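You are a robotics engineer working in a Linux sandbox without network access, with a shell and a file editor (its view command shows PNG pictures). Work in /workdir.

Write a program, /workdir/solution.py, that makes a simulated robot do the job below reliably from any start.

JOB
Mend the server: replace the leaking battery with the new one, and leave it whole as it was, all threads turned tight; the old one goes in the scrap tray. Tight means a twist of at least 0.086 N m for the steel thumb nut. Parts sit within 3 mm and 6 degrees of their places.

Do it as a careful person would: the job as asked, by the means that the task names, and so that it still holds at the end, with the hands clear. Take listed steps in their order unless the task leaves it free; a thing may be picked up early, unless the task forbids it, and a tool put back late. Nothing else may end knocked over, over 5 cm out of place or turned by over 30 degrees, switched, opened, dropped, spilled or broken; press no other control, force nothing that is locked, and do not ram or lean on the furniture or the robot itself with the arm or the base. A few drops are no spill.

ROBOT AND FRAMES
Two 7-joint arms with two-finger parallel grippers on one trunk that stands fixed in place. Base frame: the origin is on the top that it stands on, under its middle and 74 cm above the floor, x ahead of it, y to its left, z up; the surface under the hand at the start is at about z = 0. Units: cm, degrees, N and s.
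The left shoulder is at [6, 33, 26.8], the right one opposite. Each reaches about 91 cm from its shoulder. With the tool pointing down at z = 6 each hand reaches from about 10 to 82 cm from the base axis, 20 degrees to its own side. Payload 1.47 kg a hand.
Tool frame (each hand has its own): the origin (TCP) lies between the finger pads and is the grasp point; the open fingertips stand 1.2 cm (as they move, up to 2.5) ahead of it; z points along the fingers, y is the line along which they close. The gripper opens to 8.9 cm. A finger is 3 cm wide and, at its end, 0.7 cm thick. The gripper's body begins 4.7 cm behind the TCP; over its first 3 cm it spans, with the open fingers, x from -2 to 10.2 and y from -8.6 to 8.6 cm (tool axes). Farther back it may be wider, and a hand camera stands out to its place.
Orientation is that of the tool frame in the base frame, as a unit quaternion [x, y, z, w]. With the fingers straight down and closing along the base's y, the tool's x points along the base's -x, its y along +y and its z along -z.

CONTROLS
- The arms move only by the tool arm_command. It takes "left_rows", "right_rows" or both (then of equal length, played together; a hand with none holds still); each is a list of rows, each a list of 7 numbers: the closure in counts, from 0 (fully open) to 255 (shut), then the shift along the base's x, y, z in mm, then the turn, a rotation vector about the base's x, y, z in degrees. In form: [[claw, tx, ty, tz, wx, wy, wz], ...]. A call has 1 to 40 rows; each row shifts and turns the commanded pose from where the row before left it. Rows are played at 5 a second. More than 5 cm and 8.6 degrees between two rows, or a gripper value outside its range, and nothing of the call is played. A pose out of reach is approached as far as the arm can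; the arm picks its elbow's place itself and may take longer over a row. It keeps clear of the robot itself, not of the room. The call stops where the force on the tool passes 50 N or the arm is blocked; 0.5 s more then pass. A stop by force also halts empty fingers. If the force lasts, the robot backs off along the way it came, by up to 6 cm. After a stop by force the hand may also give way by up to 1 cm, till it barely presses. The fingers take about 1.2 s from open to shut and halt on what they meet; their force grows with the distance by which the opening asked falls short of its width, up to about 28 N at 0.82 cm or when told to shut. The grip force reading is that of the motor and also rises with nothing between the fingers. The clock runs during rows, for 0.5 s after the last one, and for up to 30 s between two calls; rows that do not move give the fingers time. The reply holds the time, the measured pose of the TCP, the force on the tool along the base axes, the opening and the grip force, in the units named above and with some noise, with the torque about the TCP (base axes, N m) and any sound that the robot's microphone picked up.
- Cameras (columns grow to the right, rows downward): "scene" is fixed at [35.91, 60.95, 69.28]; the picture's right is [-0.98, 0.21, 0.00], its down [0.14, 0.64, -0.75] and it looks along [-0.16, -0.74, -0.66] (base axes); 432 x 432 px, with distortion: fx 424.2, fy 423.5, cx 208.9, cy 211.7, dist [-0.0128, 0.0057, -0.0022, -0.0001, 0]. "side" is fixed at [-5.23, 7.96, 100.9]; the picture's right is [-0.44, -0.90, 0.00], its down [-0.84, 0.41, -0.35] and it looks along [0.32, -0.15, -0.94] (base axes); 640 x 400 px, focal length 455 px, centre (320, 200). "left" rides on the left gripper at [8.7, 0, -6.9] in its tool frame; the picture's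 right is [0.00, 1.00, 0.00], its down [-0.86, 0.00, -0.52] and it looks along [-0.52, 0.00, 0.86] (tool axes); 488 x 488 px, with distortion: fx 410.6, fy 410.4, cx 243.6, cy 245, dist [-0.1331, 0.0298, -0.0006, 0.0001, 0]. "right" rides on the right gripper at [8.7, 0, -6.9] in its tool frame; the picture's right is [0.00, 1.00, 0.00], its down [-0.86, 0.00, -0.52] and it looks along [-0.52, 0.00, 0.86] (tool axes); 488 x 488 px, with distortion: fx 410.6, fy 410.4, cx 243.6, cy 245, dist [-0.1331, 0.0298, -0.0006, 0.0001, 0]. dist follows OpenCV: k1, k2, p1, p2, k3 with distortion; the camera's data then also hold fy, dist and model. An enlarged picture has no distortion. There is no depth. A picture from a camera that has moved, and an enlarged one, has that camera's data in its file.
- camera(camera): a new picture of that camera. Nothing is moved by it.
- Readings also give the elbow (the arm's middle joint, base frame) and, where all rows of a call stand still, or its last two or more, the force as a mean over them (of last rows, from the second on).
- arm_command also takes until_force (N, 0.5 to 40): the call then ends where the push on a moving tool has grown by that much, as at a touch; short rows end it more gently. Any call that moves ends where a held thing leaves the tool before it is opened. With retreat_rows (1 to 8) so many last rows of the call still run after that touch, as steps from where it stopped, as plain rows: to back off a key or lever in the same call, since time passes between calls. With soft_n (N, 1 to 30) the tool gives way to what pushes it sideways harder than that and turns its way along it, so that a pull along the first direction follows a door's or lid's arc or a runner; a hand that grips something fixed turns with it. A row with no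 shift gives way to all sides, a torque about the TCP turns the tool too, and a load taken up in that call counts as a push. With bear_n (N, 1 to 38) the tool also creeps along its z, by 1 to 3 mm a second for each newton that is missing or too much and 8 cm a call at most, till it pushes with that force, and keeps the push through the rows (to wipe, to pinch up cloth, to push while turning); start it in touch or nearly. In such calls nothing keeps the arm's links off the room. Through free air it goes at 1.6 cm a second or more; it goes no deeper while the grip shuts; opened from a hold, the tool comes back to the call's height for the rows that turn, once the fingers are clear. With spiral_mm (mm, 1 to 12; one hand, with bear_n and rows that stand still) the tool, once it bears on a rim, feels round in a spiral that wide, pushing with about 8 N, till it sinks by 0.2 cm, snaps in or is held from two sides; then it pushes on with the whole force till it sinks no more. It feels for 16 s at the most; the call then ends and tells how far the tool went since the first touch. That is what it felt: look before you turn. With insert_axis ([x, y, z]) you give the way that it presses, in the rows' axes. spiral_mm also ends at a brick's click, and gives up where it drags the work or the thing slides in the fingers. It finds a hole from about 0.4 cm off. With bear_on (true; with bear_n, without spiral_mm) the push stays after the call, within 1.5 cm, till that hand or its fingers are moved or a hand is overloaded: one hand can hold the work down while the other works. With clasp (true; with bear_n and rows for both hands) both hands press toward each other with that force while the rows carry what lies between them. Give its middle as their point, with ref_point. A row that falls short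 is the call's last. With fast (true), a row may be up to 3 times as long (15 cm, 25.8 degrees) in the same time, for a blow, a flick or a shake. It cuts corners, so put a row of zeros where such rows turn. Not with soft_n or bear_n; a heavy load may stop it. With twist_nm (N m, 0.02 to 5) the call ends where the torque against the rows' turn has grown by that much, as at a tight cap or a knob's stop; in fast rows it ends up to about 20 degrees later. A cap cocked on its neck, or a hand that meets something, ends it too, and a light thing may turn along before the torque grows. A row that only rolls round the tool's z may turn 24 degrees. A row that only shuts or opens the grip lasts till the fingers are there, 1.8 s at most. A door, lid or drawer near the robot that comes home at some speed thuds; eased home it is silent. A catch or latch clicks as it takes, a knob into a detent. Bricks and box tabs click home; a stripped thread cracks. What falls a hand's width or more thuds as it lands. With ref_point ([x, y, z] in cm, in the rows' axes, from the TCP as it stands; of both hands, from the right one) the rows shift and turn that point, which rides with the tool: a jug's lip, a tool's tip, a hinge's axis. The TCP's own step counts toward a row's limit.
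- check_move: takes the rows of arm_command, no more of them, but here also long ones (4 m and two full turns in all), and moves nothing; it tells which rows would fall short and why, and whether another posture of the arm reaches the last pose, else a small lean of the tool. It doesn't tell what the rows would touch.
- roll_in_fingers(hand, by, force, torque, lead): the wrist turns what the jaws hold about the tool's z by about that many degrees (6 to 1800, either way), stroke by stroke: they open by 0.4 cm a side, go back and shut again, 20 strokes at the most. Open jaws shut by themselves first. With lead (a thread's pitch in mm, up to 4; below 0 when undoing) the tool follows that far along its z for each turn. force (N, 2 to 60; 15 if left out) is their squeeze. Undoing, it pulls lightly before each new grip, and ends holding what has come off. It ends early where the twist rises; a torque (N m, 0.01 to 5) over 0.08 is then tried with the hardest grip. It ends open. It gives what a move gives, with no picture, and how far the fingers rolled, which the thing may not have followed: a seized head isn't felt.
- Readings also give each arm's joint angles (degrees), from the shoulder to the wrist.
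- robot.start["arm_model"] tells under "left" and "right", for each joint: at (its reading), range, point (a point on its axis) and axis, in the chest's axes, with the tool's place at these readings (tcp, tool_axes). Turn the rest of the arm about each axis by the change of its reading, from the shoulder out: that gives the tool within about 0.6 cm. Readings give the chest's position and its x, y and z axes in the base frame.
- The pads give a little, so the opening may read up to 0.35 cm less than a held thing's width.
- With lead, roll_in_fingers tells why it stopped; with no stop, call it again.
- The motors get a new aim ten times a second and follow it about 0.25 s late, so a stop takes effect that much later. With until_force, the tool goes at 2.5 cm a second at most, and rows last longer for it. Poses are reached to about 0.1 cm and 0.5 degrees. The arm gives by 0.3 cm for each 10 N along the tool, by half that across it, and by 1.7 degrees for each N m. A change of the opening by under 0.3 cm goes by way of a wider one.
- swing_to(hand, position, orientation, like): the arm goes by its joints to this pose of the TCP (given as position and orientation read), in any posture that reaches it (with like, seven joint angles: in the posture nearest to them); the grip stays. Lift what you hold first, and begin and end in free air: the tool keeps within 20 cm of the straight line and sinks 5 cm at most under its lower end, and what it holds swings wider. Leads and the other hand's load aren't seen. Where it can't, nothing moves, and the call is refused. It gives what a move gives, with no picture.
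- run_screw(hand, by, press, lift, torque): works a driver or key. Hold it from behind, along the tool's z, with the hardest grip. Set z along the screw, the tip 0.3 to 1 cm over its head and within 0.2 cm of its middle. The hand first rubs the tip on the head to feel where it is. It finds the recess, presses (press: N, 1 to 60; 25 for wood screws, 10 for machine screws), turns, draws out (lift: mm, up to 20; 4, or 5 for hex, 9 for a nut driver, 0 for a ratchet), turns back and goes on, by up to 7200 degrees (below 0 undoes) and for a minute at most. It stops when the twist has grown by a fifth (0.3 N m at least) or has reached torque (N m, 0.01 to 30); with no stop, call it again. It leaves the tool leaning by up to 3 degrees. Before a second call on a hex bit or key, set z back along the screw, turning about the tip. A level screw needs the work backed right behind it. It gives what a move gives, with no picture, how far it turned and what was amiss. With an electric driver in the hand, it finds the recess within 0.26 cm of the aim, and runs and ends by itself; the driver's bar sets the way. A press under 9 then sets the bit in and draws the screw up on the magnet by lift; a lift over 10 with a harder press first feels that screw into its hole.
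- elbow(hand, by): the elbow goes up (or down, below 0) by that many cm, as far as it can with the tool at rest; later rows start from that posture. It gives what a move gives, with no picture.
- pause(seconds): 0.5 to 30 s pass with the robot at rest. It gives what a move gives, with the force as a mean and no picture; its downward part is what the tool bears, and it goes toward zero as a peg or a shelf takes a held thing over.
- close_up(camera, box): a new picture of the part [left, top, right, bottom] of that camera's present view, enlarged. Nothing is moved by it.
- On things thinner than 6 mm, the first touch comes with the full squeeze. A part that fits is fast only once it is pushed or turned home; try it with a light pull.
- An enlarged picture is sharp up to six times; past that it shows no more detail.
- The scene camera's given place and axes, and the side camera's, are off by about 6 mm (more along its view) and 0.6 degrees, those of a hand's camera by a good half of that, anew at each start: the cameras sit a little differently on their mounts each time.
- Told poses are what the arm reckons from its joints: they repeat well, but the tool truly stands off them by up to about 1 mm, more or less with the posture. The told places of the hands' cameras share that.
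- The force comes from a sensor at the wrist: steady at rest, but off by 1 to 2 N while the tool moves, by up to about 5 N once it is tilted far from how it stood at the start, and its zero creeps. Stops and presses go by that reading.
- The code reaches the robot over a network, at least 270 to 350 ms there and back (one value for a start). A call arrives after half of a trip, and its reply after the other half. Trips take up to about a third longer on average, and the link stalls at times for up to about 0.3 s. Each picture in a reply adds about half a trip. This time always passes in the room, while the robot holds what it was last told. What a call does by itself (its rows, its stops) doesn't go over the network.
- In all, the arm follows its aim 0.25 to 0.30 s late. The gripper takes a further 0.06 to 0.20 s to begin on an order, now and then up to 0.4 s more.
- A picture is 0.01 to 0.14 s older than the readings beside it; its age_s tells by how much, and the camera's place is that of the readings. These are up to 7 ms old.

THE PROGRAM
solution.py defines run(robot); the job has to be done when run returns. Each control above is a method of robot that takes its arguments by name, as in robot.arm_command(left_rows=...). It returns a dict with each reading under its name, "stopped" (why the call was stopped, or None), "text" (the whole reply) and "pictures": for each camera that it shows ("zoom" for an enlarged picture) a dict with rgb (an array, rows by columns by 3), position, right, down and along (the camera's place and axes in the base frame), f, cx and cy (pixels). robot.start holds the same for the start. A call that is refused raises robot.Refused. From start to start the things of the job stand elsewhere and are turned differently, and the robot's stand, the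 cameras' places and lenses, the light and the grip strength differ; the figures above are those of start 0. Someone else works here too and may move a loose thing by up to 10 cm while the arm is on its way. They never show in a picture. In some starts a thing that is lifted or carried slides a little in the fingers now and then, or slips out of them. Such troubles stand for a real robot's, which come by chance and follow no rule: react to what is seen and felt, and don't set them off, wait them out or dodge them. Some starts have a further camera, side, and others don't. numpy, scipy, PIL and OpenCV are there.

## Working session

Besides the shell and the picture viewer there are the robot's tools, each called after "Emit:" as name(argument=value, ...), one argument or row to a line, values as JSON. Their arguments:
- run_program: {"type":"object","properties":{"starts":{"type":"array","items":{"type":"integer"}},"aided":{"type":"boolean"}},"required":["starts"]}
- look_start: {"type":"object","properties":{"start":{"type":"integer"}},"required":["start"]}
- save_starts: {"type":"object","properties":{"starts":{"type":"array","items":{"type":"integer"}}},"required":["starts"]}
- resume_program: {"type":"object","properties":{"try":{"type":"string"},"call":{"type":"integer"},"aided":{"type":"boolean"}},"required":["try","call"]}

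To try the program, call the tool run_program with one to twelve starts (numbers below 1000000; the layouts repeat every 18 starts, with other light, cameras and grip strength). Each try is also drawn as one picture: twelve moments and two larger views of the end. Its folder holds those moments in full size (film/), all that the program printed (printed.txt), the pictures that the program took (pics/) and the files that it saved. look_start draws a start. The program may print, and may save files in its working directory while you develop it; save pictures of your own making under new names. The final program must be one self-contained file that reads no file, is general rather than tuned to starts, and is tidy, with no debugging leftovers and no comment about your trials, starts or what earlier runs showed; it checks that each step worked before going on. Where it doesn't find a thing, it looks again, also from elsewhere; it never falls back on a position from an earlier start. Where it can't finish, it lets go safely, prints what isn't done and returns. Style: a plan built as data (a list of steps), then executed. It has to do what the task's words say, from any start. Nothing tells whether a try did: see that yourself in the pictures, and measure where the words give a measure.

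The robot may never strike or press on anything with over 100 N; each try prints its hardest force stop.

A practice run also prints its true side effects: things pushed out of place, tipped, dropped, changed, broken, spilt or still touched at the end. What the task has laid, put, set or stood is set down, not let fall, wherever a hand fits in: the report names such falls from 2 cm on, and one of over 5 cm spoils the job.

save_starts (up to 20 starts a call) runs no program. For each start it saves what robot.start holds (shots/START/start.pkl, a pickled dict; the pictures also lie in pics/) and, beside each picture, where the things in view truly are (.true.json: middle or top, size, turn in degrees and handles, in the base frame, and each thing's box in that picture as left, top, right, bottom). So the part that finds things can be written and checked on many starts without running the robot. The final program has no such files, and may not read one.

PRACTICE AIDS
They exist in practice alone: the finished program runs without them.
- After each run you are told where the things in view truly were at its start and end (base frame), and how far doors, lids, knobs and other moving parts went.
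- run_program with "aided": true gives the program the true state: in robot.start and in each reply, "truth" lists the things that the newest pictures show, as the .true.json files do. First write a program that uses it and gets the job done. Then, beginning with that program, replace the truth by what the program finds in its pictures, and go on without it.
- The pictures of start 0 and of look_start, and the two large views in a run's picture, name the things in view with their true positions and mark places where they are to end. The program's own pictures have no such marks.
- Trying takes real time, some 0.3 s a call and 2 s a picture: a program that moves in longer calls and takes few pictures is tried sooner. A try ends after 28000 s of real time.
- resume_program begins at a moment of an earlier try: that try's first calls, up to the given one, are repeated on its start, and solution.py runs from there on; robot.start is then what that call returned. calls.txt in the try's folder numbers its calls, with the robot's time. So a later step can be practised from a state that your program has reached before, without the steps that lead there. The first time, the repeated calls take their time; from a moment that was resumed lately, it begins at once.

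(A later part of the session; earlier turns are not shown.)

```bash
cd /workdir/dev; tail -c +28900 src/5_job.py
```

```text
     height = self.lower(goal, -0.9)
        part.place, part.undone = shift(z=height * (height > rise + 0.6)) @ goal, 0.0
        part.lost = not arm.grip.exact or abs(height - rise) > 0.6
        self.release()
        if part.lost:
            self.find(part)

    def insert(self, part, seat, depth):
        """Lower the load into the server until it rests at that height over the seat."""
        arm = self.arm
        for _ in range(2):
            self.inspect(self.server, self.server.pose @ seat @ inv(arm.held))
            goal = self.server.pose @ seat
            self.poise(goal, max(part.kind.entry, part.height - 1.8) + 0.4)
            height = self.lower(goal, depth - 0.45)
            for radius in (0.15, 0.3):
                if height > depth + SEATED / 2:
                    arm.feel_round(radius)
                    height = self.lower(at_height(part.pose, goal[2, 3]), depth - 0.45, 2 * TOUCH)
            if abs(height - depth) <= SEATED:
                return
            arm.go(self.hover(arm.aim, 2), pace=0.5)
        self.lay_aside(part)
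        raise Setback(f"the {part.name} does not go into the server")

    def sits(self, part):
        """Look whether a part sits in its place in the server."""
        self.inspect(self.server, at_height(self.arm.aim, 0))
        rest = self.server.kind.prisms + [prism for other in self.server.stack if other is not part
                                          for prism in other.seated]
        pose, share = fit([self.view], part.prisms, part.pose, (0.1, 0.1, 0.1, 1, 1, 2),
                          [(self.server.pose, rest)])
        return share > ROUGHLY_AGREES and near(pose, part.pose, 0.25, 4)

    # ---- nuts

    def sweep(self, stance, nut):
        """The longest run of hand turns that are free at a nut, clockwise end first, and its cost."""
        radius, bearing, height, _ = stance.polar(
            self.server.pose @ nut.seat @ shift(z=nut.undone) @ NUT.holds[0].pose)
        poses = stance.pose(radius, bearing, height, around(150, SWEEP_STEP))
        cost = self.awkwardness(stance, poses, NUT_WIDTH + FINGER_ROOM, self.relief(self.server), 5)
        runs, count = ndimage.label(cost < 6)
        if not count:
            return poses[:0], np.inf
        run = runs == np.bincount(runs)[1:].argmax() + 1
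        return poses[run], np.median(cost[run]) + 60 / run.sum()

    def stroke(self, nut, way):
        """The pose to begin turning a nut at (way is 1 to undo it), and how far the hand can turn."""
        sweep = self.sweep(self.stance, nut)[0]
        poses = list(sweep[::way])
        while poses and not self.arm.reaches(self.way_to(poses[0])):
            del poses[0]
        while poses and not self.arm.reaches(self.way_to(poses[0]) + poses):
            del poses[-1]
        if len(poses) < 6:
            self.stance.balks += list(sweep)
            raise Setback(f"the {self.arm.side} hand has no room to turn the {nut.name}")
        return poses[0], SWEEP_STEP * (len(poses) - 1)

    def take_hold(self, nut, way):
        """Grip a nut on its rod, ready to turn it that way; gives the angle of a stroke."""
        self.adopt(min(self.stances, key=lambda stance: self.sweep(stance, nut)[1]
                       + self.change_cost(stance)))
        self.calibrate(self.server)
        pose, angle = self.stroke(nut, way)
        grip = NUT.holds[0]._replace(pose=inv(nut.pose) @ pose)
        self.inspect(self.server, pose @ spin(-20 * way))
        self.grasp(nut, grip)
        return angle

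    def turns_tight(self):
        """Grip the nut and turn it on in small steps; True once the measured twist is high enough.

        The hand bears down a little meanwhile, so that the server does not turn along.
        """
        arm = self.arm

        def twist_after(angle):
            arm.go(arm.aim @ spin(angle))
            return arm.torque[2]

        zero = np.mean([twist_after(0) for _ in range(3)])
        arm.fingers(0)
        arm.go(shift(z=-BEARING_DOWN) @ arm.aim)
        twists, tight = [], False
        while not tight and len(twists) < 20 and (len(twists) < 10 or np.mean(twists[-4:]) > 0.04):
            twists.append(twist_after(3) - zero)
            tight = sum(twists[-2:]) / 2 > TIGHT or sum(twists[-5:]) / 5 > 0.8 * TIGHT
        arm.go(shift(z=BEARING_DOWN) @ arm.aim)
        arm.fingers(NUT_OPENING)
        return tight

    def comes_off(self):
        """Pull lightly at the gripped nut; if its thread holds it, go back."""
        gripping = self.arm.aim
        held = self.arm.go(shift(z=0.7) @ gripping, pace=0.08, until_force=2.5)
        if held:
            self.arm.go(gripping)
        return not held

    # ---- the steps

    def survey(self):
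        self.withdraw()
        self.bench = Bench(self.arms)
        views = self.panorama()
        for thing in (self.server, self.tray, self.spare):
            if not self.recognise(views, thing, (25, 0), 70):
                raise Setback(f"the {thing.name} is nowhere to be seen")
            self.bench.heights[self.bench.under(thing, 2 + thing.height / 4)] = 0
        self.adopt(min(self.stances, key=lambda stance: self.change_cost(stance) + min(
            self.sweep(stance, self.parts[nut])[1] for nut in NUTS)))
        self.calibrate(self.server)

    def unscrew(self, nut):
        """Turn a nut off its rod. One that has fallen onto the rod binds, unless first turned in."""
        stroke = self.take_hold(nut, 1)
        arm, lead = self.arm, stroke / 360 * THREAD_LEAD
        if nut.undone >= THREAD_LENGTH:
            arm.roll(NUT_OPENING, stroke)
            arm.roll(0, -stroke, -lead)
            nut.undone -= lead
        turned = nut.undone / THREAD_LEAD * 360
        while turned < 2 * THREAD_ANGLE:
            before, nut.undone = nut.undone, min(nut.undone + lead, THREAD_LENGTH)
            if arm.roll(0, stroke, nut.undone - before, twist_nm=TIGHT if before else 1.0):
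                raise Setback(f"the {nut.name} binds")
            turned += stroke
            if abs(arm.opening - NUT_WIDTH) > 0.35:
                raise Setback(f"the fingers lost the {nut.name}")
            if turned > THREAD_ANGLE + 60 and self.comes_off():
                nut.leave()
                nut.place = arm.tool @ inv(NUT.holds[0].pose)
                self.take_up(nut, NUT.holds[0])
                arm.go(self.hover(arm.aim), pace=1)
                return
            arm.roll(NUT_OPENING, -stroke)
        raise Setback(f"the {nut.name} does not come off")

    def take_off(self, nut):
        if nut.host:
            self.unscrew(nut)
        self.lay_aside(nut)

    def lay_aside(self, part):
        if part not in self.standing() or not part.stands or self.crowded(part):
            self.set_down(part, self.fetch(part, *self.spots(part)))

    def scrapped(self, part):
        return (part in self.standing()
                and inside([(self.tray.pose, TRAY.prisms)], part.corners * (1, 1, 0.5)).min() > -0.1)

    def scrap(self, part):
        if not self.scrapped(part):
            x, yaw = grid((0, -1, 1), range(0, 360, 30)).T
            places = upright(x, 0, 0.3, yaw)
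            goal = self.fetch(part, self.tray.pose @ places, 0.2 * abs(x) + 0.3 * (yaw % 180 > 0), self.tray)
            place = inv(self.tray.pose) @ goal
            self.inspect(self.tray, goal @ inv(self.arm.held))
            self.set_down(part, self.tray.pose @ place)
            self.inspect(part, at_height(self.arm.aim, 0))
        if not self.scrapped(part):
            raise Setback(f"the {part.name} does not lie in the tray")

    def put_in(self, part):
        if part.host and self.sits(part):
            return
        self.fetch(part, (self.server.pose @ part.seat)[None], np.zeros(1), self.server)
        self.insert(part, part.seat, 0)
        part.join(self.server)
        self.release()
        if not self.sits(part):
            raise Setback(f"the {part.name} does not sit right")

    def start_nut(self, nut):
        seats = self.server.pose @ nut.seat @ spin(np.arange(0, 360, 30))
        self.fetch(nut, seats, np.zeros(len(seats)), self.server)
        arm = self.arm
        pose, angle = self.stroke(nut, -1)
        self.insert(nut, nut.seat @ spin(yaw_of(pose @ arm.held) - yaw_of(self.server.pose)), THREAD_LENGTH)
        turns, axis = span(0, -angle, 8), frame(origin=nut.pose[:3, 3])
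        path = list(axis @ upright(0, 0, turns / 360 * THREAD_LEAD - 0.04, turns) @ inv(axis) @ arm.aim)
        while len(path) > 2 and not arm.reaches(path):
            del path[-2:]
        arm.play(path, twist_nm=0.12)
        if self.comes_off():
            self.lay_aside(nut)
            raise Setback(f"the thread has not taken the {nut.name}")
        nut.join(self.server, THREAD_LENGTH + turns[len(path) - 1] / 360 * THREAD_LEAD)
        self.release(NUT_ROOM)

    def tighten(self, nut):
        stroke = self.take_hold(nut, -1)
        arm, start = self.arm, shift(z=-nut.undone) @ self.arm.aim
        for _ in range(int(2 * THREAD_ANGLE / stroke)):
            snug = arm.roll(0, -stroke, -min(stroke / 360 * THREAD_LEAD, nut.undone), twist_nm=0.09)
            turned = (yaw_of(start) - yaw_of(arm.tool) + 20) % 360 - 20
            nut.undone = max(nut.undone - turned / 360 * THREAD_LEAD, 0)
            if snug:
                arm.fingers(NUT_OPENING)
                arm.go(shift(z=nut.undone) @ start @ spin(turned))
            arm.roll(NUT_OPENING, turned)
            if snug:
                if self.turns_tight():
                    nut.undone = 0.0
                    self.release(0)
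                    if not self.sits(nut):
                        raise Setback(f"the {nut.name} is not down on the cover")
                    return
                arm.go(shift(z=nut.undone) @ start)
        raise Setback(f"the {nut.name} does not get tight")

    def put_on(self, nut):
        if not nut.host:
            self.start_nut(nut)
        self.tighten(nut)

    def withdraw(self):
        """Leave the stance by its gate, or where the arm cannot get there, straight up."""
        if self.stance:
            arm, path = self.arm, self.way_to(self.stance.gate)
            self.stance = None
            arm.play(path if arm.reaches(path) else line(arm.aim, at_height(arm.aim, HIGH)))

    # ---- setbacks

    def let_go(self):
        """Lower any load until it touches, wherever that is, and take the hand away."""
        load = self.arm.load
        if load:
            load.lost = True
            self.stance.balks.append(self.arm.aim)
            self.lower(shift(z=-load.corners[:, 2].min()) @ load.pose, -0.9)
        self.release(NUT_ROOM)

    def recover(self, trouble):
        """Get the hand clear, and find whatever is no longer where it was."""
        load = self.arm.load
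        stranded = (load and isinstance(trouble, OutOfReach) and self.stance.setbacks > 2
                    and not self.relief()[self.bench.under(load, 0)].any())
        if self.stance and (not load or stranded or not self.lifts()):
            self.let_go()
        for part in self.parts.values():
            if part.lost:
                self.find(part)

    def attempt(self, step):
        """Carry out a step, trying again after setbacks; gives the last of them if it fails."""
        trouble, self.bumped = None, False
        for stance in self.stances:
            stance.balks, stance.setbacks = [], 0
        for _ in range(ATTEMPTS):
            try:
                if trouble:
                    self.recover(trouble)
                return step.action(self, *(self.parts[name] for name in step.parts))
            except (Setback, self.robot.Refused) as setback:
                trouble = setback
                if self.stance:
                    self.stance.setbacks += 1
        return trouble

    def unload(self):
        if self.arm.load:
            self.lay_aside(self.arm.load)

    def give_up(self):
        """Set down what the hand holds, at a free place if it gets there, and take the hand clear."""
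        for action in self.unload, self.let_go, self.withdraw:
            try:
                if self.stance:
                    action()
            except (Setback, self.robot.Refused) as setback:
                print(f"While clearing up: {setback}.")


# ---------------------------------------------------------------------------- the plan

Step = namedtuple("Step", "words action parts", defaults=[()])

ATTEMPTS = 8
NUTS = ["left nut", "right nut"]
LAYERS = ["cover", "drive board", "main board", "battery clamp"]
PLAN = [
    Step("find the server, the new battery and the scrap tray", Job.survey),
    *(Step(f"unscrew the {nut} and lay it aside", Job.take_off, [nut]) for nut in NUTS),
    *(Step(f"lay the {layer} aside", Job.lay_aside, [layer]) for layer in LAYERS),
    Step("put the leaking battery in the scrap tray", Job.scrap, ["leaking battery"]),
    Step("put in the new battery", Job.put_in, ["new battery"]),
    *(Step(f"put back the {layer}", Job.put_in, [layer]) for layer in reversed(LAYERS)),
    *(Step(f"screw the {nut} on tight", Job.put_on, [nut]) for nut in NUTS),
    Step("take the hands clear", Job.withdraw),
]


def run(robot):
    job = Job(robot)
    for index, step in enumerate(PLAN):
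        trouble = job.attempt(step)
        if trouble:
            job.give_up()
            print(f"Stopped: {trouble}. Not done: {'; '.join(left.words for left in PLAN[index:])}.")
            return
    print("The server is mended.")
```

```bash
cd /workdir/dev; cat src/0_head.py src/1_geom.py; grep -n "class Part" -A95 src/2_shapes.py; cat push.py; cat rs.py; cat lg.sh
```

```text
"""Replace the leaking battery of the server and build the server up again.

The server is a stack of parts on two rods, held down by two thumb nuts. Things are found by
their colours and then measured by laying their outlines on the hand cameras' pictures. PLAN, at
the end of this file, lists the steps; each one checks its result and is tried again if it fails.
Lengths are in cm and angles in degrees; a pose is a 4 x 4 matrix.
"""
import itertools
from collections import namedtuple
from functools import cache, cached_property

import cv2
import numpy as np
from numpy.linalg import inv, norm
from scipy import ndimage
from scipy.spatial.transform import Rotation

UP = np.array([0.0, 0.0, 1.0])


class Setback(Exception):
    """A step did not work out and has to be tried again."""


class OutOfReach(Setback):
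    """The arm has no way to where it is wanted."""


# ---------------------------------------------------------------------------- geometry

def frame(rotation=None, origin=(0, 0, 0)):
    pose = np.eye(4)
    pose[:3, 3] = origin
    if rotation is not None:
        pose[:3, :3] = rotation
    return pose


def shift(x=0.0, y=0.0, z=0.0):
    return frame(origin=(x, y, z))


def twist(step):
    """The pose for a shift and a rotation vector, six numbers in all."""
    return frame(cv2.Rodrigues(np.radians(np.asarray(step[3:], float)))[0], step[:3])


def untwist(pose):
    return np.r_[pose[:3, 3], Rotation.from_matrix(pose[:3, :3]).as_rotvec(degrees=True)]


def upright(x, y, z, yaw):
    """A level pose, or a stack of them if arrays are given."""
    cos, sin = np.cos(np.radians(yaw)), np.sin(np.radians(yaw))
    cells = np.broadcast_arrays(cos, -sin, 0, x, sin, cos, 0, y, 0, 0, 1, z, 0, 0, 0, 1)
    return np.stack(cells, -1).reshape(*cells[0].shape, 4, 4)


def spin(yaw):
    return upright(0, 0, 0, yaw)


def hanging(x, y, z, yaw):
    """The tool with its fingers straight down and its camera toward yaw."""
    return upright(x, y, z, yaw) @ np.diag([1.0, -1.0, -1.0, 1.0])


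def apply(poses, points):
    """The points as moved by a pose, or by each of a stack of poses."""
    return np.asarray(points, float) @ poses[..., :3, :3].swapaxes(-1, -2) + poses[..., None, :3, 3]


def yaw_of(poses):
    return np.degrees(np.arctan2(poses[..., 1, 0], poses[..., 0, 0]))


def erect(poses, back=0.0):
    """The tool with its fingers turned straight down about a point that far behind the TCP."""
    x, y, z = np.moveaxis(poses[..., :3, 3] - back * (poses[..., :3, 2] + UP), -1, 0)
    yaw = np.arctan2(poses[..., 1, 0] + poses[..., 0, 1], poses[..., 0, 0] - poses[..., 1, 1])
    return hanging(x, y, z, np.degrees(yaw))


def wrap(angle):
    return (angle + 180) % 360 - 180


def at_height(pose, z):
    return shift(z=z - pose[2, 3]) @ pose


def gap(a, b):
    """Shift and rotation vector, in base axes, that lead from pose a to pose b."""
    return untwist(frame(b[:3, :3] @ a[:3, :3].T, b[:3, 3] - a[:3, 3]))


def stepped(pose, step):
    return frame(twist(step)[:3, :3] @ pose[:3, :3], pose[:3, 3] + step[:3])


def line(*poses, pace=3.5):
    """Poses, a row of an arm's command apart, along straight lines from one pose to the next."""
    path = []
    for start, end in zip(poses, poses[1:]):
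        step = gap(start, end)
        count = int(max(norm(step[:3]) / pace, norm(step[3:]) / 8.2)) + 1
        path += [stepped(start, step * (i + 1) / count) for i in range(count)]
    return path


def near(a, b, distance, angle):
    step = gap(a, b)
    return norm(step[:3]) <= distance and norm(step[3:]) <= angle


def span(low, high, pitch):
    return np.linspace(low, high, int(np.ceil(abs(high - low) / pitch - 1e-6)) + 1)


def around(reach, pitch):
    count = int(np.ceil(reach / pitch - 1e-6))
    return np.arange(-count, count + 1) * pitch


def grid(*axes):
    return np.stack(np.meshgrid(*axes, indexing="ij"), -1).reshape(-1, len(axes)).astype(float)


def sample(image, pixels):
    """The image's values at pixels of any shape, zero outside of it."""
    flat = pixels.reshape(-1, 2).astype(np.float32)
    padded = np.r_[flat, np.zeros((1024 - len(flat) % 1024, 2), np.float32)].reshape(-1, 1024, 2)
    values = cv2.remap(image, padded, None, cv2.INTER_LINEAR).reshape(-1, *image.shape[2:])
    return values[:len(flat)].reshape(pixels.shape[:-1] + image.shape[2:])


280:class Part:
281-    """A thing of the job. While it sits in the server, its pose follows the server's."""
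282-
283-    def __init__(self, name, kind, seat=None):
284-        self.name, self.kind, self.seat = name, kind, seat
285-        self.seated = [prism.moved(seat[:3, 3]) for prism in kind.prisms] if seat is not None else []
286-        self.place, self.host, self.stack, self.missed_widths = None, None, [], []
287-        self.lost, self.examined, self.undone = False, False, 0.0
288-
289-    @property
290-    def pose(self):
291-        if self.host:
292-            return self.host.pose @ self.seat @ shift(z=self.undone)
293-        return self.place
294-
295-    @property
296-    def prisms(self):
297-        return self.kind.prisms + [prism for part in self.stack for prism in part.seated]
298-
299-    @property
300-    def height(self):
301-        return max(prism.high for prism in self.prisms)
302-
303-    @property
304-    def body(self):
305-        return self.pose, TRAY_WALLS if self.kind is TRAY else self.prisms
306-
307-    @property
308-    def corners(self):
309-        return apply(self.pose, np.concatenate([prism.corners for prism in self.prisms]))
310-
311-    @property
312-    def middle(self):
313-        return (self.pose @ self.kind.middle)[:3, 3]
314-
315-    @property
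316-    def stands(self):
317-        """Whether it stands upright on the bench."""
318-        return not self.lost and self.kind.grounded(self.pose)[2, 3] == 0
319-
320-    @property
321-    def square(self):
322-        """Whether it stands or sits so that its pose can be told exactly."""
323-        return bool(self.host) or self.stands
324-
325-    @property
326-    def face(self):
327-        """The kind of the part that shows from above, and its pose in this thing's frame."""
328-        wide = [part for part in self.stack if part.kind.size[0] > 2 * ROD_X]
329-        return (wide[-1].kind, wide[-1].seat) if wide else (self.kind, np.eye(4))
330-
331-    def top(self, along):
332-        """The point on its upper side over a place that share of its length from its middle."""
333-        plumb = self.middle + along * self.kind.size[0] * self.pose[:3, 0] + span(0, 9, 0.1)[:, None] * UP
334-        return plumb[inside([self.body], plumb) >= 0][-1]
335-
336-    def found(self, pose, before):
337-        """Note where it is; of its two ways round, that is taken which is closer to the pose before."""
338-        turned = before is not None and np.trace((inv(before) @ pose)[:2, :2]) < 0
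339-        self.place, self.lost, self.undone = pose @ spin(180 * turned), False, 0.0
340-        self.examined = self.examined and near(self.place, before, np.inf, 45)
341-        if self.kind.round:
342-            x, y = (UP if abs(pose[2, 2]) < 0.9 else before[:3, 0]) @ pose[:3, :2]
343-            self.place = pose @ spin(np.degrees(np.arctan2(y, x)))
344-
345-    def join(self, host, undone=0.0):
346-        self.host, self.undone = host, undone
347-        host.stack.append(self)
348-
349-    def leave(self):
350-        if self.host:
351-            self.host.stack.remove(self)
352-            self.place, self.host, self.examined = self.pose, None, True
353-
354-

def _push(job):
    global BLOCKED
    sx,sy=job.server.pose[:2,3]
    T={(26.2,-25.9):'bt',(22.8,-21.6):'b',(21.5,-36.3):'b',(17.4,11.0):'t',(12.4,-12.7):'t',(31.3,13.9):'t'}
    what=[v for k,v in T.items() if np.hypot(k[0]-sx,k[1]-sy)<1.2]
    for w in what[0] if what else '':
        p=job.spare if w=='b' else job.tray;B=np.array([6,-33.])
        d=B-p.middle[:2];d/=norm(d);pts=apply(p.pose,wireframe(p.prisms,1))[:,:2]
        k=max(k for k in np.arange(0,10,.1) if all(norm(pts+j*d-B,axis=1).min()>7.2 for j in np.arange(0,k+.05,.1)))
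        for _ in range(3):
            if k<1: break
            job.way_out=lambda part:np.r_[k*d,0]
            try:
                L('PUSH',p.name,k)
                if job.drag(p): break
            except Setback as e: job.recover(e)
            k-=0.8
        del job.way_out
        print('pushed',p.name,p.middle.round(1),'r %.1f'%norm(p.middle[:2]-B))
PLAN.insert(1,Step('push',_push))
# python rs.py RUN:n:step words[:flip] ...  -> appends a resume shim; the state is picked by the clock
from rp import *
import base64,zlib
ST={}
for a in sys.argv[1:]:
    r,n,words=a.split(':')[:3];n=int(n);D=load(r)
    later=[k for k in D if k>n];d=dict(D[min(later) if later else max(D)]);d['rgb']=None
    last=D[max(k for k in D if k<=n)]
    arms={e['side']:(e['mount'],e['cast'],e['cal'],inv(e['tool'])@e['told']) for k,e in D.items() if k<=n}
    t=[int(m[2]) for l in open(f'../runs/{r}/log.txt') for m in [re.match(r'  #(\d+) t(\d+)',l)] if m and int(m[1])<=n][-1]
    ST[t]=dict(d=d,side=last['side'],arms=arms,bench=pickle.load(open(f'../runs/{r}/bench.pkl','rb')),words=words)
s=dict(FR.start);s['pictures']={k:dict(v,rgb=np.zeros((488,488,3),np.uint8)) for k,v in s['pictures'].items() if k in('left','right')};s.pop('truth',None)
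blob=base64.b64encode(zlib.compress(pickle.dumps((ST,s))))
open('../solution.py','a').write('''
import base64,zlib
_ST,_S0=_pk.loads(zlib.decompress(base64.b64decode(%r)))
def _run(robot):
    real=robot.pause(seconds=0.5);S=_ST[min(_ST,key=lambda t:abs(t-real['time_s']))];robot.start=_S0;J=Job(robot);d=S['d']
    J.server.stack=[J.parts[n] for n in d['stack']]
    for n,(pl,h,u) in d['parts'].items():
        p=J.parts[n];p.place=pl;p.host=h and J.parts[h];p.undone=u;p.examined=True
    J.bench.heights,J.bench.mat=S['bench']
    for a in J.arms:
        a.read(real);a.aim=a.tool;a.mount,a.cast,a.calibrated,a.camera=S['arms'][a.side];a.set_fingers(a.opening);a.parked=a.side!=S['side']
        if not a.parked: J.stance=[s for s in J.stances if s.arm is a and s.flip==(0 if a.joints[5]>0 else np.sign(a.joints[4]))][0]
    k=[i for i,s in enumerate(PLAN) if S['words'] in s.words][0]
    for step in PLAN[k:k+_MORE]:
        t=J.attempt(step);print(step.words,t)
        if t: break
_MORE=1
'''%blob)
#!/bin/bash
# lg.sh run from to [pattern to drop]
awk -v a=$2 -v b=$3 '{ if (match($0,/^  #[0-9]+/)) n=substr($1,2)+0; if (n>=a && n<=b) print }' /workdir/runs/$1/log.txt | grep -Ev "${4:-truth}" | sed "s/arm_c //; s/'until_force'/uf/; s/'twist_nm'/tw/; s/, /,/g; s/\['stops so far: [0-9]*'\]//" | cut -c1-${W:-200}
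```

```bash
cd /workdir/dev; W=260 ./lg.sh 044_start249 96 124 'sightings|truth|camer|calibr|fit|colour_sh'
```

```text
  #97 t156 l 18  <23.76 -23.03 14.53 y135.3 T180.0> w 8.88 F [-0.3,-0.3,0.6] Tz 0.0 q [66,27,8,95,-4,59,-149] el [13,16,50]  
limit -74.0 casts [array([-0.01,-0.05]),array([-0.01,-0.02])]
== STEP push call 98
PUSH new battery 4.4
 > drag new battery
 > adopt rightF
  #100 t170 l 32  <35.69 3.26 32.98 y-45.0 T179.6> w 8.88 F [-0.3,0.3,0.5] Tz 0.0 q [54,-12,-7,112,-2,79,2] el [6,34,57]  
  #101 t172 swing l 0  <12.75 21.27 114.64 y119.9 T43.9> w 8.88 F [-0.4,2.1,-0.4] Tz -0.08 q [58,-11,1,28,2,28,-1] el [6,33,57]  
  #102 t178 swing r 0  <32.18 -6.81 33.02 y-100.1 T179.8> w 8.88 F [0.9,-0.2,0.2] Tz -0.02 q [-7,17,67,90,164,-83,-19] el [17,-30,54]  
  #103 t180 r 1  <32.18 -6.81 33.02 y-100.1 T179.8> w 0.2 F [0.9,0.0,0.3] Tz -0.02 q [-7,17,67,90,164,-83,-19] el [17,-30,54]  
  #105 t186 r 24  <21.58 -37.32 14.39 y-59.6 T149.7> w 0.2 F [0.8,-0.1,0.2] Tz 0.04 q [-107,69,104,145,144,-77,-87] el [3,-60,38]  
  #106 t191 r 3 {uf: 9.0} <21.56 -37.33 6.10 y-59.7 T149.6> w 0.2 F [0.8,0.1,0.0] Tz 0.06 q [-103,71,89,148,131,-69,-87] el [5,-61,36]  
  #108 t194 r 22 {uf: 3.0} <21.60 -37.30 4.76 y-59.7 T149.7> w 0.2 F [1.1,0.1,0.9] Tz 0.05 q [-102,72,86,148,129,-68,-87] el [5,-61,36] STOP in row 11 (right hand): the force on the tool changed by as much as was asked; the commanded pose now  
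  #109 t198 r 15 {'bear_n': 4.0} <17.22 -36.39 4.80 y-59.7 T149.8> w 0.2 F [1.0,-0.2,0.2] Tz 0.04 q [-110,70,88,157,129,-66,-88] el [1,-61,37]  
  #110 t199 r 1  <17.23 -36.38 4.80 y-59.7 T149.7> w 0.25 F [0.9,0.0,0.1] Tz 0.06 q [-110,70,88,157,129,-66,-88] el [1,-61,37]  
  #111 t200 r 1  <17.22 -36.45 7.78 y-59.7 T149.8> w 0.2 F [0.8,-0.2,-0.2] Tz 0.03 q [-113,69,95,156,135,-69,-88] el [0,-60,38]  
 > find new battery
 > views_round new battery 27
 > adopt leftN
  #112 CHECK right hand would fall short: row 1 (row 1: the arm would meet the robot's body; short by 1.3 cm and 0.0 degrees; another posture of the arm reaches the last pose)
  #113 t202 r 8  <17.21 -36.42 9.62 y-59.7 T149.8> w 0.2 F [0.5,0.0,0.2] Tz 0.02 q [-114,69,99,156,138,-71,-88] el [0,-60,38]  ["right hand out of reach,approached as far as the arm can: row 1 (row 1: the arm would meet the robot's body; short by 1.3 cm and 0.
!! SETBACK the right arm did not get there
 > recover the right arm did not get there
 > find new battery
 > views_round new battery 27
 > adopt leftN
  #114 swing_to REFUSED it found no way there; nothing moved {'hand': 'right','position': [12.787902072774472,-21.258046613700685,114.68963412562817],'like': [60.0,-8.0,0.0,22.0,0.0,30.0,0.0],'orientation': [0.3245265345503443,0.18729588596039706,0.80296562151
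  #115 t205 swing r 0  <77.26 -35.34 30.52 y-66.4 T117.9> w 0.2 F [-2.7,-0.9,0.5] Tz 0.01 q [-32,32,51,95,78,-24,-47] el [23,-39,50] STOP (right hand): the force on the tool passed its limit at 50 N (the readings are from after the stop); t ['stops so far: 1,t
!! SETBACK the right arm met something
 > recover the right arm met something
 > find new battery
 > views_round new battery 27
 > adopt leftN
  #116 t207 swing r 0  <77.23 -34.00 39.10 y-71.0 T110.2> w 0.2 F [-8.1,0.2,1.4] Tz 0.09 q [-29,24,48,95,75,-23,-42] el [21,-37,52] STOP (right hand): the force on the tool passed its limit at 50 N (the readings are from after the stop); t ['stops so far: 2,th
!! SETBACK the right arm met something
 > recover the right arm met something
 > find new battery
 > views_round new battery 27
 > adopt leftN
  #117 t208 swing r 0  <77.33 -31.51 44.55 y-80.5 T102.8> w 0.2 F [-6.0,2.7,0.9] Tz 0.12 q [-25,24,48,93,65,-31,-34] el [21,-36,52] STOP (right hand): the force on the tool passed its limit at 50 N (the readings are from after the stop); t ['stops so far: 3,th
!! SETBACK the right arm met something
 > recover the right arm met something
 > find new battery
 > views_round new battery 27
 > adopt leftN
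  #118 t210 swing r 0  <77.31 -30.69 46.39 y-80.4 T101.2> w 0.2 F [-5.0,-0.2,-0.1] Tz 0.15 q [-23,22,46,93,63,-28,-31] el [21,-35,53] STOP (right hand): the force on the tool passed its limit at 50 N (the readings are from after the stop); t ['stops so far: 4,
!! SETBACK the right arm met something
 > recover the right arm met something
 > find new battery
 > views_round new battery 27
 > adopt leftN
  #119 t211 swing r 0  <77.32 -28.50 49.56 y-79.5 T98.4> w 0.2 F [-3.5,0.0,0.4] Tz 0.09 q [-19,20,41,92,60,-25,-30] el [20,-34,53] STOP (right hand): the force on the tool passed its limit at 50 N (the readings are from after the stop); t ['stops so far: 5,the
!! SETBACK the right arm met something
 > recover the right arm met something
 > find new battery
 > views_round new battery 27
 > adopt leftN
  #120 t214 swing r 0  <12.80 -21.24 114.65 y-120.1 T44.0> w 0.2 F [0.8,0.5,-0.9] Tz 0.16 q [57,-10,1,26,3,28,-1] el [6,-33,57]  ['stops so far: 5,the hardest at 50 N']
  #121 t217 swing l 0  <35.68 3.31 32.94 y-45.1 T179.9> w 8.88 F [-0.5,-0.3,0.2] Tz 0.01 q [43,-11,2,112,0,79,0] el [5,33,57]  ['stops so far: 5,the hardest at 50 N']
  #124 t222 l 18  <22.12 -29.18 27.09 y-15.1 T179.7> w 8.88 F [-0.4,-0.5,0.0] Tz 0.0 q [67,37,14,58,-9,85,64] el [13,12,47]  ['stops so far: 5,the hardest at 50 N']
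```

```bash
cd /workdir/runs; grep -l "swing_to REFUSED" */log.txt | tr '\n' ' '; echo; for f in $(grep -l "swing_to REFUSED" 03[0-9]*/log.txt 04[0-3]*/log.txt); do echo $f; grep -B2 -A3 "swing_to REFUSED" $f | grep -v truth | cut -c1-150 | head -14; done | head -90
```

```text
020_start22/log.txt 025_start22/log.txt 025_start24/log.txt 025_start31/log.txt 025_start33/log.txt 025_start47/log.txt 026_start22/log.txt 027_start57/log.txt 027_start71/log.txt 028_start62/log.txt 028_start65/log.txt 028_start69/log.txt 032_start81/log.txt 037_start101/log.txt 037_start104/log.txt 037_start112/log.txt 038_start23/log.txt 038_start25/log.txt 039_start25/log.txt 039_start29/log.txt 042_start202/log.txt 042_start220/log.txt 042_start227/log.txt 042_start231/log.txt 044_start245/log.txt 044_start249/log.txt 
032_start81/log.txt
  #315 t634 arm_c r 26  <35.64 -3.38 33.02 y44.9 T179.6> w 3.19 F [-0.2, -0.2, -0.1] Tz 0.0 q [-7, -18, 44, 112, 12, 80, -11] el [1, -29, 56]  
  #316 t637 swing r 0  <12.76 -21.28 114.66 y-120.1 T44.1> w 3.19 F [-1.4, 0.5, -0.3] Tz -0.2 q [49, -8, 3, 21, 10, 31, -3] el [7, -32, 56]  
  #317 swing_to REFUSED it found no way there; nothing moved {'hand': 'left', 'position': [35.69848480983501, 3.2815151901649813, 32.99999999999999], 
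  #318 t639 swing l 0  <37.20 -6.89 79.26 y-50.8 T112.1> w 4.43 F [-0.5, 0.1, -0.7] Tz 0.05 q [51, -10, 1, 67, 2, 54, -1] el [6, 33, 57]  
  #319 t641 swing l 0  <35.68 3.30 32.97 y-45.0 T179.7> w 4.43 F [0.1, 0.2, 0.2] Tz -0.02 q [44, -11, 1, 112, 0, 79, 0] el [6, 33, 57]  
 > calibrate server
037_start101/log.txt
== STEP find the server, the new battery and the scrap tray call 0
 > adopt rightN
  #1 swing_to REFUSED it found no way there; nothing moved {'hand': 'left', 'position': [12.790939367184073, 21.243809898182388, 114.70374846492884], 
  #2 t3 swing l 0  <37.97 -11.51 78.81 y-134.4 T112.2> w 8.89 F [-0.6, -0.7, 0.7] Tz 0.09 q [44, -2, 10, 60, 0, 54, -66] el [8, 30, 56]  
  #3 t6 swing l 0  <12.80 21.15 114.68 y120.2 T44.1> w 8.89 F [-1.2, -0.6, 1.2] Tz 0.11 q [55, -8, 2, 23, 3, 30, -1] el [6, 32, 57]  
  #4 t9 swing r 0  <35.69 -3.28 33.02 y45.2 T179.8> w 8.89 F [0.2, -0.1, -0.2] Tz -0.01 q [44, -12, 1, 112, 0, 79, 0] el [5, -33, 57]  
--
 > adopt rightF
  #304 t609 arm_c r 14  <32.18 -6.84 33.08 y-169.6 T179.6> w 4.41 F [0.0, 0.3, 0.1] Tz 0.0 q [101, 19, -74, 91, -161, -84, 16] el [9, -21, 54]  
  #305 swing_to REFUSED it found no way there; nothing moved {'hand': 'right', 'position': [32.17295090390229, -6.837049096097724, 33.0], 'like': [-6.
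  #306 t614 swing r 0  <43.99 3.01 75.26 y-139.5 T24.9> w 4.41 F [0.0, 0.7, -0.1] Tz -0.05 q [-41, -37, 65, 112, -158, 71, -154] el [-3, -19, 52]  
  #307 t622 swing r 0  <32.10 -6.83 33.00 y-100.0 T179.8> w 4.41 F [0.1, 0.6, 0.2] Tz 0.0 q [-6, 16, 65, 90, 166, -83, -20] el [17, -29, 54]  
 > calibrate server
037_start104/log.txt
 > adopt leftN
  #1230 t2420 arm_c r 26  <35.71 -3.26 32.91 y45.0 T179.7> w 8.79 F [1.1, -1.0, 1.3] Tz -0.01 q [47, -12, -1, 113, 0, 79, 0] el [6, -34, 57]  
  #1231 swing_to REFUSED it found no way there; nothing moved {'hand': 'right', 'position': [12.770696805753353, -21.241696192012864, 114.666654541520
  #1232 t2422 swing r 0  <36.87 7.23 79.29 y52.1 T112.1> w 8.79 F [0.4, -1.4, 1.4] Tz 0.15 q [46, -10, 5, 67, 2, 55, -1] el [6, -32, 57]  
  #1233 t2424 swing r 0  <12.65 -21.32 114.66 y-119.9 T44.1> w 8.79 F [-0.4, -1.8, 1.6] Tz 0.06 q [55, -8, 2, 22, 3, 30, 0] el [6, -32, 57]  
  #1234 t2427 swing l 0  <35.60 3.32 32.92 y-45.2 T180.0> w 3.51 F [0.4, 0.4, -0.1] Tz 0.0 q [44, -12, 1, 113, 0, 79, 0] el [5, 34, 57]  
037_start112/log.txt
 > adopt rightF
  #343 t661 arm_c r 31  <32.18 -6.79 33.06 y-170.4 T179.7> w 8.84 F [-0.1, 0.6, 0.4] Tz 0.01 q [105, 39, -98, 93, -142, -92, -3] el [6, -15, 50]  
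  #344 swing_to REFUSED it found no way there; nothing moved {'hand': 'right', 'position': [32.162950903902235, -6.827049096097767, 32.99999999999999]
  #345 swing_to REFUSED it found no way there; nothing moved {'hand': 'right', 'position': [53.24443479032332, -0.3384992286108002, 66.18827003059981]
  #346 t664 swing r 0  <33.55 18.00 45.69 y-165.6 T94.2> w 8.84 F [0.2, -0.1, -0.6] Tz 0.03 q [76, 32, -55, 92, -67, -89, -8] el [15, -17, 50]  
  #347 t667 swing r 0  <53.26 -0.33 66.22 y-162.7 T30.7> w 8.84 F [0.2, -0.1, -0.1] Tz 0.02 q [49, 27, -15, 92, 12, -88, -12] el [19, -20, 50]  
  #348 t671 swing r 0  <32.15 -6.81 33.00 y-100.0 T179.8> w 8.84 F [-0.5, 0.3, 0.9] Tz 0.01 q [-6, 16, 64, 90, 166, -83, -21] el [17, -29, 54]  
038_start23/log.txt
 > adopt rightN
  #777 t1658 arm_c l 13  <32.20 6.80 33.02 y100.1 T179.9> w 8.81 F [0.1, 0.1, -1.0] Tz 0.01 q [-7, 17, 67, 90, 164, -83, -19] el [17, 30, 54]  
  #778 swing_to REFUSED it found no way there; nothing moved {'hand': 'left', 'position': [12.783597812341558, 21.25331383493038, 114.66671324204957],
  #779 t1662 swing l 0  <47.61 2.07 90.25 y61.9 T61.4> w 8.81 F [2.5, 2.3, -1.3] Tz -0.36 q [25, 4, 35, 56, 83, -27, -11] el [11, 28, 56]  
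  #780 t1664 swing l 0  <12.82 21.21 114.61 y120.0 T44.0> w 8.81 F [3.4, 2.4, 1.2] Tz -0.35 q [29, -7, 10, 20, 25, 32, -6] el [7, 31, 56]  
  #781 t1668 swing r 0  <35.70 -3.33 33.11 y45.0 T179.9> w 8.77 F [-1.4, -1.0, -0.3] Tz 0.03 q [44, -11, 1, 112, 0, 79, 0] el [6, -33, 57]  
038_start25/log.txt
 > adopt rightN
  #1221 t2676 arm_c l 14  <32.26 6.92 32.96 y99.7 T179.8> w 5.12 F [-0.9, 0.0, 0.1] Tz -0.01 q [-8, 17, 68, 90, 164, -83, -20] el [17, 30, 54]  
  #1222 swing_to REFUSED it found no way there; nothing moved {'hand': 'left', 'position': [12.796861682920206, 21.245665586320968, 114.6958780068191]
  #1223 t2679 swing l 0  <47.77 1.99 90.13 y62.0 T61.5> w 5.12 F [-1.5, 0.0, 0.4] Tz 0.08 q [25, 5, 35, 56, 83, -27, -11] el [11, 27, 56]  
  #1224 t2682 swing l 0  <12.81 21.24 114.67 y119.8 T43.9> w 5.12 F [-1.3, 0.0, 0.3] Tz 0.14 q [35, -8, 8, 22, 21, 31, -5] el [6, 32, 56]  
  #1225 t2685 swing r 0  <35.72 -3.29 32.98 y45.1 T179.9> w 8.87 F [-1.8, -0.2, -0.8] Tz 0.06 q [42, -12, 3, 112, 1, 79, -1] el [5, -33, 57]  
039_start25/log.txt
  #919 t1861 arm_c r 21  <35.72 -3.28 32.96 y44.9 T179.7> w 8.83 F [-1.7, -0.3, -0.3] Tz 0.03 q [43, -11, 2, 112, 0, 79, 0] el [6, -33, 57]  
  #920 t1864 swing r 0  <12.77 -21.32 114.63 y-120.2 T44.1> w 8.83 F [-1.3, -1.3, -2.5] Tz 0.0 q [58, -10, 0, 26, 2, 28, -1] el [6, -33, 57]  
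  #921 swing_to REFUSED it found no way there; nothing moved {'hand': 'left', 'position': [35.70848480983501, 3.2915151901649864, 33.000000000000014],
  #922 t1868 swing l 0  <16.15 -23.10 73.54 y-115.6 T110.5> w 8.77 F [-0.8, 0.0, 0.3] Tz 0.08 q [-76, 0, 169, 66, -46, 60, 8] el [6, 28, 56]  
  #923 t1873 swing l 0  <35.67 3.24 32.98 y-45.0 T179.9> w 8.77 F [-0.3, -0.1, 0.1] Tz -0.01 q [44, -12, 1, 113, 0, 79, 0] el [5, 33, 57]  
  #925 t1877 arm_c l 16  <35.72 3.26 32.96 y-136.7 T179.9> w 8.77 F [-0.5, 0.2, 0.3] Tz -0.01 q [50, -12, -4, 112, -1, 79, -91] el [6, 34, 57]  
039_start29/log.txt
 > adopt rightF
  #1137 t2318 arm_c r 30  <32.25 -6.86 32.92 y-99.7 T179.6> w 3.17 F [-1.9, 1.3, -0.8] Tz 0.04 q [-15, 34, 92, 92, 147, -90, -2] el [23, -32, 51]  ['s
  #1138 swing_to REFUSED it found no way there; nothing moved {'hand': 'right', 'position': [32.162950903902264, -6.817049096097726, 33.00000000000001
  #1139 swing_to REFUSED it found no way there; nothing moved {'hand': 'right', 'position': [39.95927475944474, 11.94482474174616, 68.70328647186933],
  #1140 t2321 swing r 0  <57.56 -8.35 47.45 y-108.0 T93.7> w 3.17 F [-0.9, 1.1, -0.7] Tz -0.08 q [13, 30, 54, 91, 69, -88, 3] el [22, -25, 51]  ['stop
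  #1141 t2324 swing r 0  <39.99 11.96 68.69 y-114.3 T28.9> w 3.17 F [-0.8, 1.8, -0.4] Tz -0.07 q [40, 25, 14, 91, -9, -86, 8] el [18, -21, 51]  ['stop
  #1142 t2328 swing r 0  <32.14 -6.83 32.97 y-170.1 T179.8> w 3.17 F [-1.8, 1.7, -0.6] Tz 0.04 q [95, 16, -63, 90, -166, -83, 21] el [10, -22, 54]  ['
042_start202/log.txt
  #397 t782 arm_c r 15  <35.68 -3.38 32.96 y45.0 T179.9> w 8.83 F [0.1, -0.1, 0.1] Tz -0.01 q [48, -12, -3, 113, -1, 79, 0] el [6, -34, 57]  
  #398 t786 swing r 0  <12.86 -21.12 114.66 y-119.9 T44.1> w 8.83 F [1.1, 1.9, -0.5] Tz -0.08 q [58, -8, 1, 23, 2, 30, -1] el [6, -32, 57]  
  #399 swing_to REFUSED it found no way there; nothing moved {'hand': 'left', 'position': [35.698484809834994, 3.3015151901650093, 33.000000000000014]
  #400 t788 swing l 0  <36.88 -6.91 79.15 y-52.2 T112.0> w 3.19 F [0.7, 0.6, -0.4] Tz -0.13 q [52, -10, 0, 68, 1, 54, 0] el [6, 33, 57]  
  #401 t790 swing l 0  <35.66 3.31 32.99 y-44.8 T179.8> w 3.19 F [0.8, -0.1, 0.1] Tz 0.01 q [45, -12, 0, 113, 0, 79, 0] el [5, 34, 57]  
 > calibrate new battery
042_start220/log.txt
 > adopt rightF
  #572 t1111 arm_c r 31  <32.09 -6.92 33.09 y-170.2 T179.8> w 8.84 F [0.3, 0.8, 0.3] Tz 0.02 q [105, 39, -99, 94, -142, -92, -4] el [6, -15, 50]  
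  #573 swing_to REFUSED it found no way there; nothing moved {'hand': 'right', 'position': [32.162950903902264, -6.827049096097749, 32.99999999999999]
  #574 swing_to REFUSED it found no way there; nothing moved {'hand': 'right', 'position': [53.221138017696575, -0.3568987517238966, 66.12665463066969
  #575 t1114 swing r 0  <33.57 17.85 45.56 y-165.3 T94.1> w 8.84 F [3.5, 1.2, -2.0] Tz 0.57 q [75, 32, -54, 93, -67, -88, -8] el [15, -17, 50]  
  #576 t1117 swing r 0  <53.22 -0.39 66.16 y-163.0 T30.5> w 8.84 F [3.6, 1.2, -0.6] Tz 0.03 q [49, 27, -16, 92, 11, -88, -12] el [19, -20, 50]  
  #577 t1121 swing r 0  <32.11 -6.87 32.97 y-100.0 T179.9> w 8.84 F [0.8, 0.7, 0.5] Tz 0.03 q [-7, 16, 66, 90, 165, -83, -20] el [17, -30, 54]  
042_start227/log.txt
 > adopt rightF
  #296 t597 arm_c r 20  <32.09 -6.88 32.96 y-170.1 T179.7> w 4.4 F [0.6, -0.5, 0.2] Tz 0.01 q [91, 13, -56, 90, -169, -82, 24] el [10, -23, 55]  
  #297 swing_to REFUSED it found no way there; nothing moved {'hand': 'right', 'position': [32.16295090390229, -6.827049096097735, 32.99999999999997],
  #298 t601 swing r 0  <40.31 3.23 78.11 y-130.6 T22.2> w 4.4 F [2.2, 0.9, -0.6] Tz 0.06 q [42, 15, 5, 90, -2, -83, 2] el [15, -24, 54]  
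  #299 t606 swing r 0  <32.10 -6.77 32.99 y-100.0 T179.9> w 4.4 F [0.4, -0.4, 0.2] Tz 0.02 q [-7, 17, 67, 90, 165, -83, -19] el [17, -30, 54]  
 > calibrate server
--
 > adopt rightF
  #368 t729 arm_c r 31  <32.12 -6.80 32.91 y-100.3 T179.8> w 8.83 F [0.5, -0.5, 0.4] Tz 0.02 q [-14, 24, 81, 91, 157, -85, -11] el [19, -31, 53]  ['st
```

```bash
cd /workdir/runs; for f in 03[0-9]*/log.txt 04[0-4]*/log.txt; do awk -v f=$f '/^ > adopt/{a=NR} /CHECK/{ if (NR==a+1) {print f, substr($0,1,220); p=2; next} } p>0 && /^  #/{print "     ", substr($0,1,170); p--}' $f; done | head -50
```

```text
037_start104/log.txt   #1192 CHECK left hand would fall short: row 6 (row 6: the arm is stretched; short by 1.7 cm and 0.0 degrees; another posture of the arm reaches the last pose)
        #1193 t2337 arm_c l 8  <36.67 -28.34 24.14 y165.3 T179.8> w 3.51 F [0.3, 0.6, -0.7] Tz 0.0 q [53, 64, 56, 23, -50, 102, -122] el [19, 8, 37]  ['left hand out of reach, 
        #1194 t2341 swing l 0  <12.57 21.27 114.61 y120.3 T43.8> w 3.51 F [1.0, 1.4, 0.4] Tz -0.17 q [14, -8, 14, 19, 40, 33, -9] el [7, 31, 56]  
037_start104/log.txt   #1258 CHECK left hand would fall short: row 6 (row 6: the arm is stretched; short by 1.0 cm and 0.0 degrees; another posture of the arm reaches the last pose)
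        #1259 t2472 arm_c l 8  <35.75 -28.88 23.96 y75.0 T179.9> w 3.51 F [0.7, 0.3, -0.1] Tz -0.02 q [67, 62, -14, 20, 13, 98, 137] el [18, 7, 36]  ['left hand out of reach, a
        #1260 t2476 swing l 0  <12.75 21.43 114.68 y120.0 T44.0> w 3.51 F [0.6, 1.4, 0.2] Tz -0.13 q [67, -8, -2, 22, -6, 30, 2] el [7, 32, 57]  
037_start104/log.txt   #1321 CHECK left hand would fall short: row 6 (row 6: the arm is stretched; short by 1.3 cm and 0.0 degrees; another posture of the arm reaches the last pose)
        #1322 t2606 arm_c l 8  <36.65 -28.27 24.45 y-15.1 T179.8> w 3.51 F [0.4, 0.8, -0.2] Tz 0.0 q [67, 58, -16, 27, 13, 96, 45] el [18, 8, 38]  ['left hand out of reach, app
        #1323 t2610 swing l 0  <12.87 21.01 114.62 y119.9 T44.0> w 3.51 F [0.9, 1.6, 0.5] Tz -0.18 q [71, -6, -4, 18, -8, 32, 2] el [7, 31, 56]  
037_start104/log.txt   #1395 CHECK left hand would fall short: row 6 (row 6: the arm is stretched; short by 1.2 cm and 0.0 degrees; another posture of the arm reaches the last pose)
        #1396 t2779 arm_c l 8  <36.65 -28.30 24.47 y164.9 T179.7> w 3.51 F [0.7, 1.0, -1.0] Tz 0.0 q [57, 62, 36, 21, -32, 100, -126] el [19, 8, 37]  ['left hand out of reach, 
039_start14/log.txt   #214 CHECK right hand would fall short: row 8 (row 8: the arm is stretched; short by 1.8 cm and 0.0 degrees; another posture of the arm reaches the last pose)
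        #215 t424 arm_c r 8  <25.89 29.53 31.77 y90.2 T179.3> w 3.6 F [0.7, 0.5, 0.3] Tz 0.01 q [69, 54, 17, 21, -14, 105, -15] el [14, -8, 40]  ['right hand out of reach, appr
        #216 t426 swing r 0  <12.73 -21.26 114.62 y-120.3 T44.2> w 3.6 F [-1.1, 0.2, 1.5] Tz -0.13 q [54, -10, 2, 25, 5, 29, -2] el [6, -33, 57]  
044_start249/log.txt   #112 CHECK right hand would fall short: row 1 (row 1: the arm would meet the robot's body; short by 1.3 cm and 0.0 degrees; another posture of the arm reaches the last pose)
        #113 t202 arm_c r 8  <17.21 -36.42 9.62 y-59.7 T149.8> w 0.2 F [0.5, 0.0, 0.2] Tz 0.02 q [-114, 69, 99, 156, 138, -71, -88] el [0, -60, 38]  ["right hand out of reach, 
        #114 swing_to REFUSED it found no way there; nothing moved {'hand': 'right', 'position': [12.787902072774472, -21.258046613700685, 114.68963412562817], 'like': [60.0, -
```

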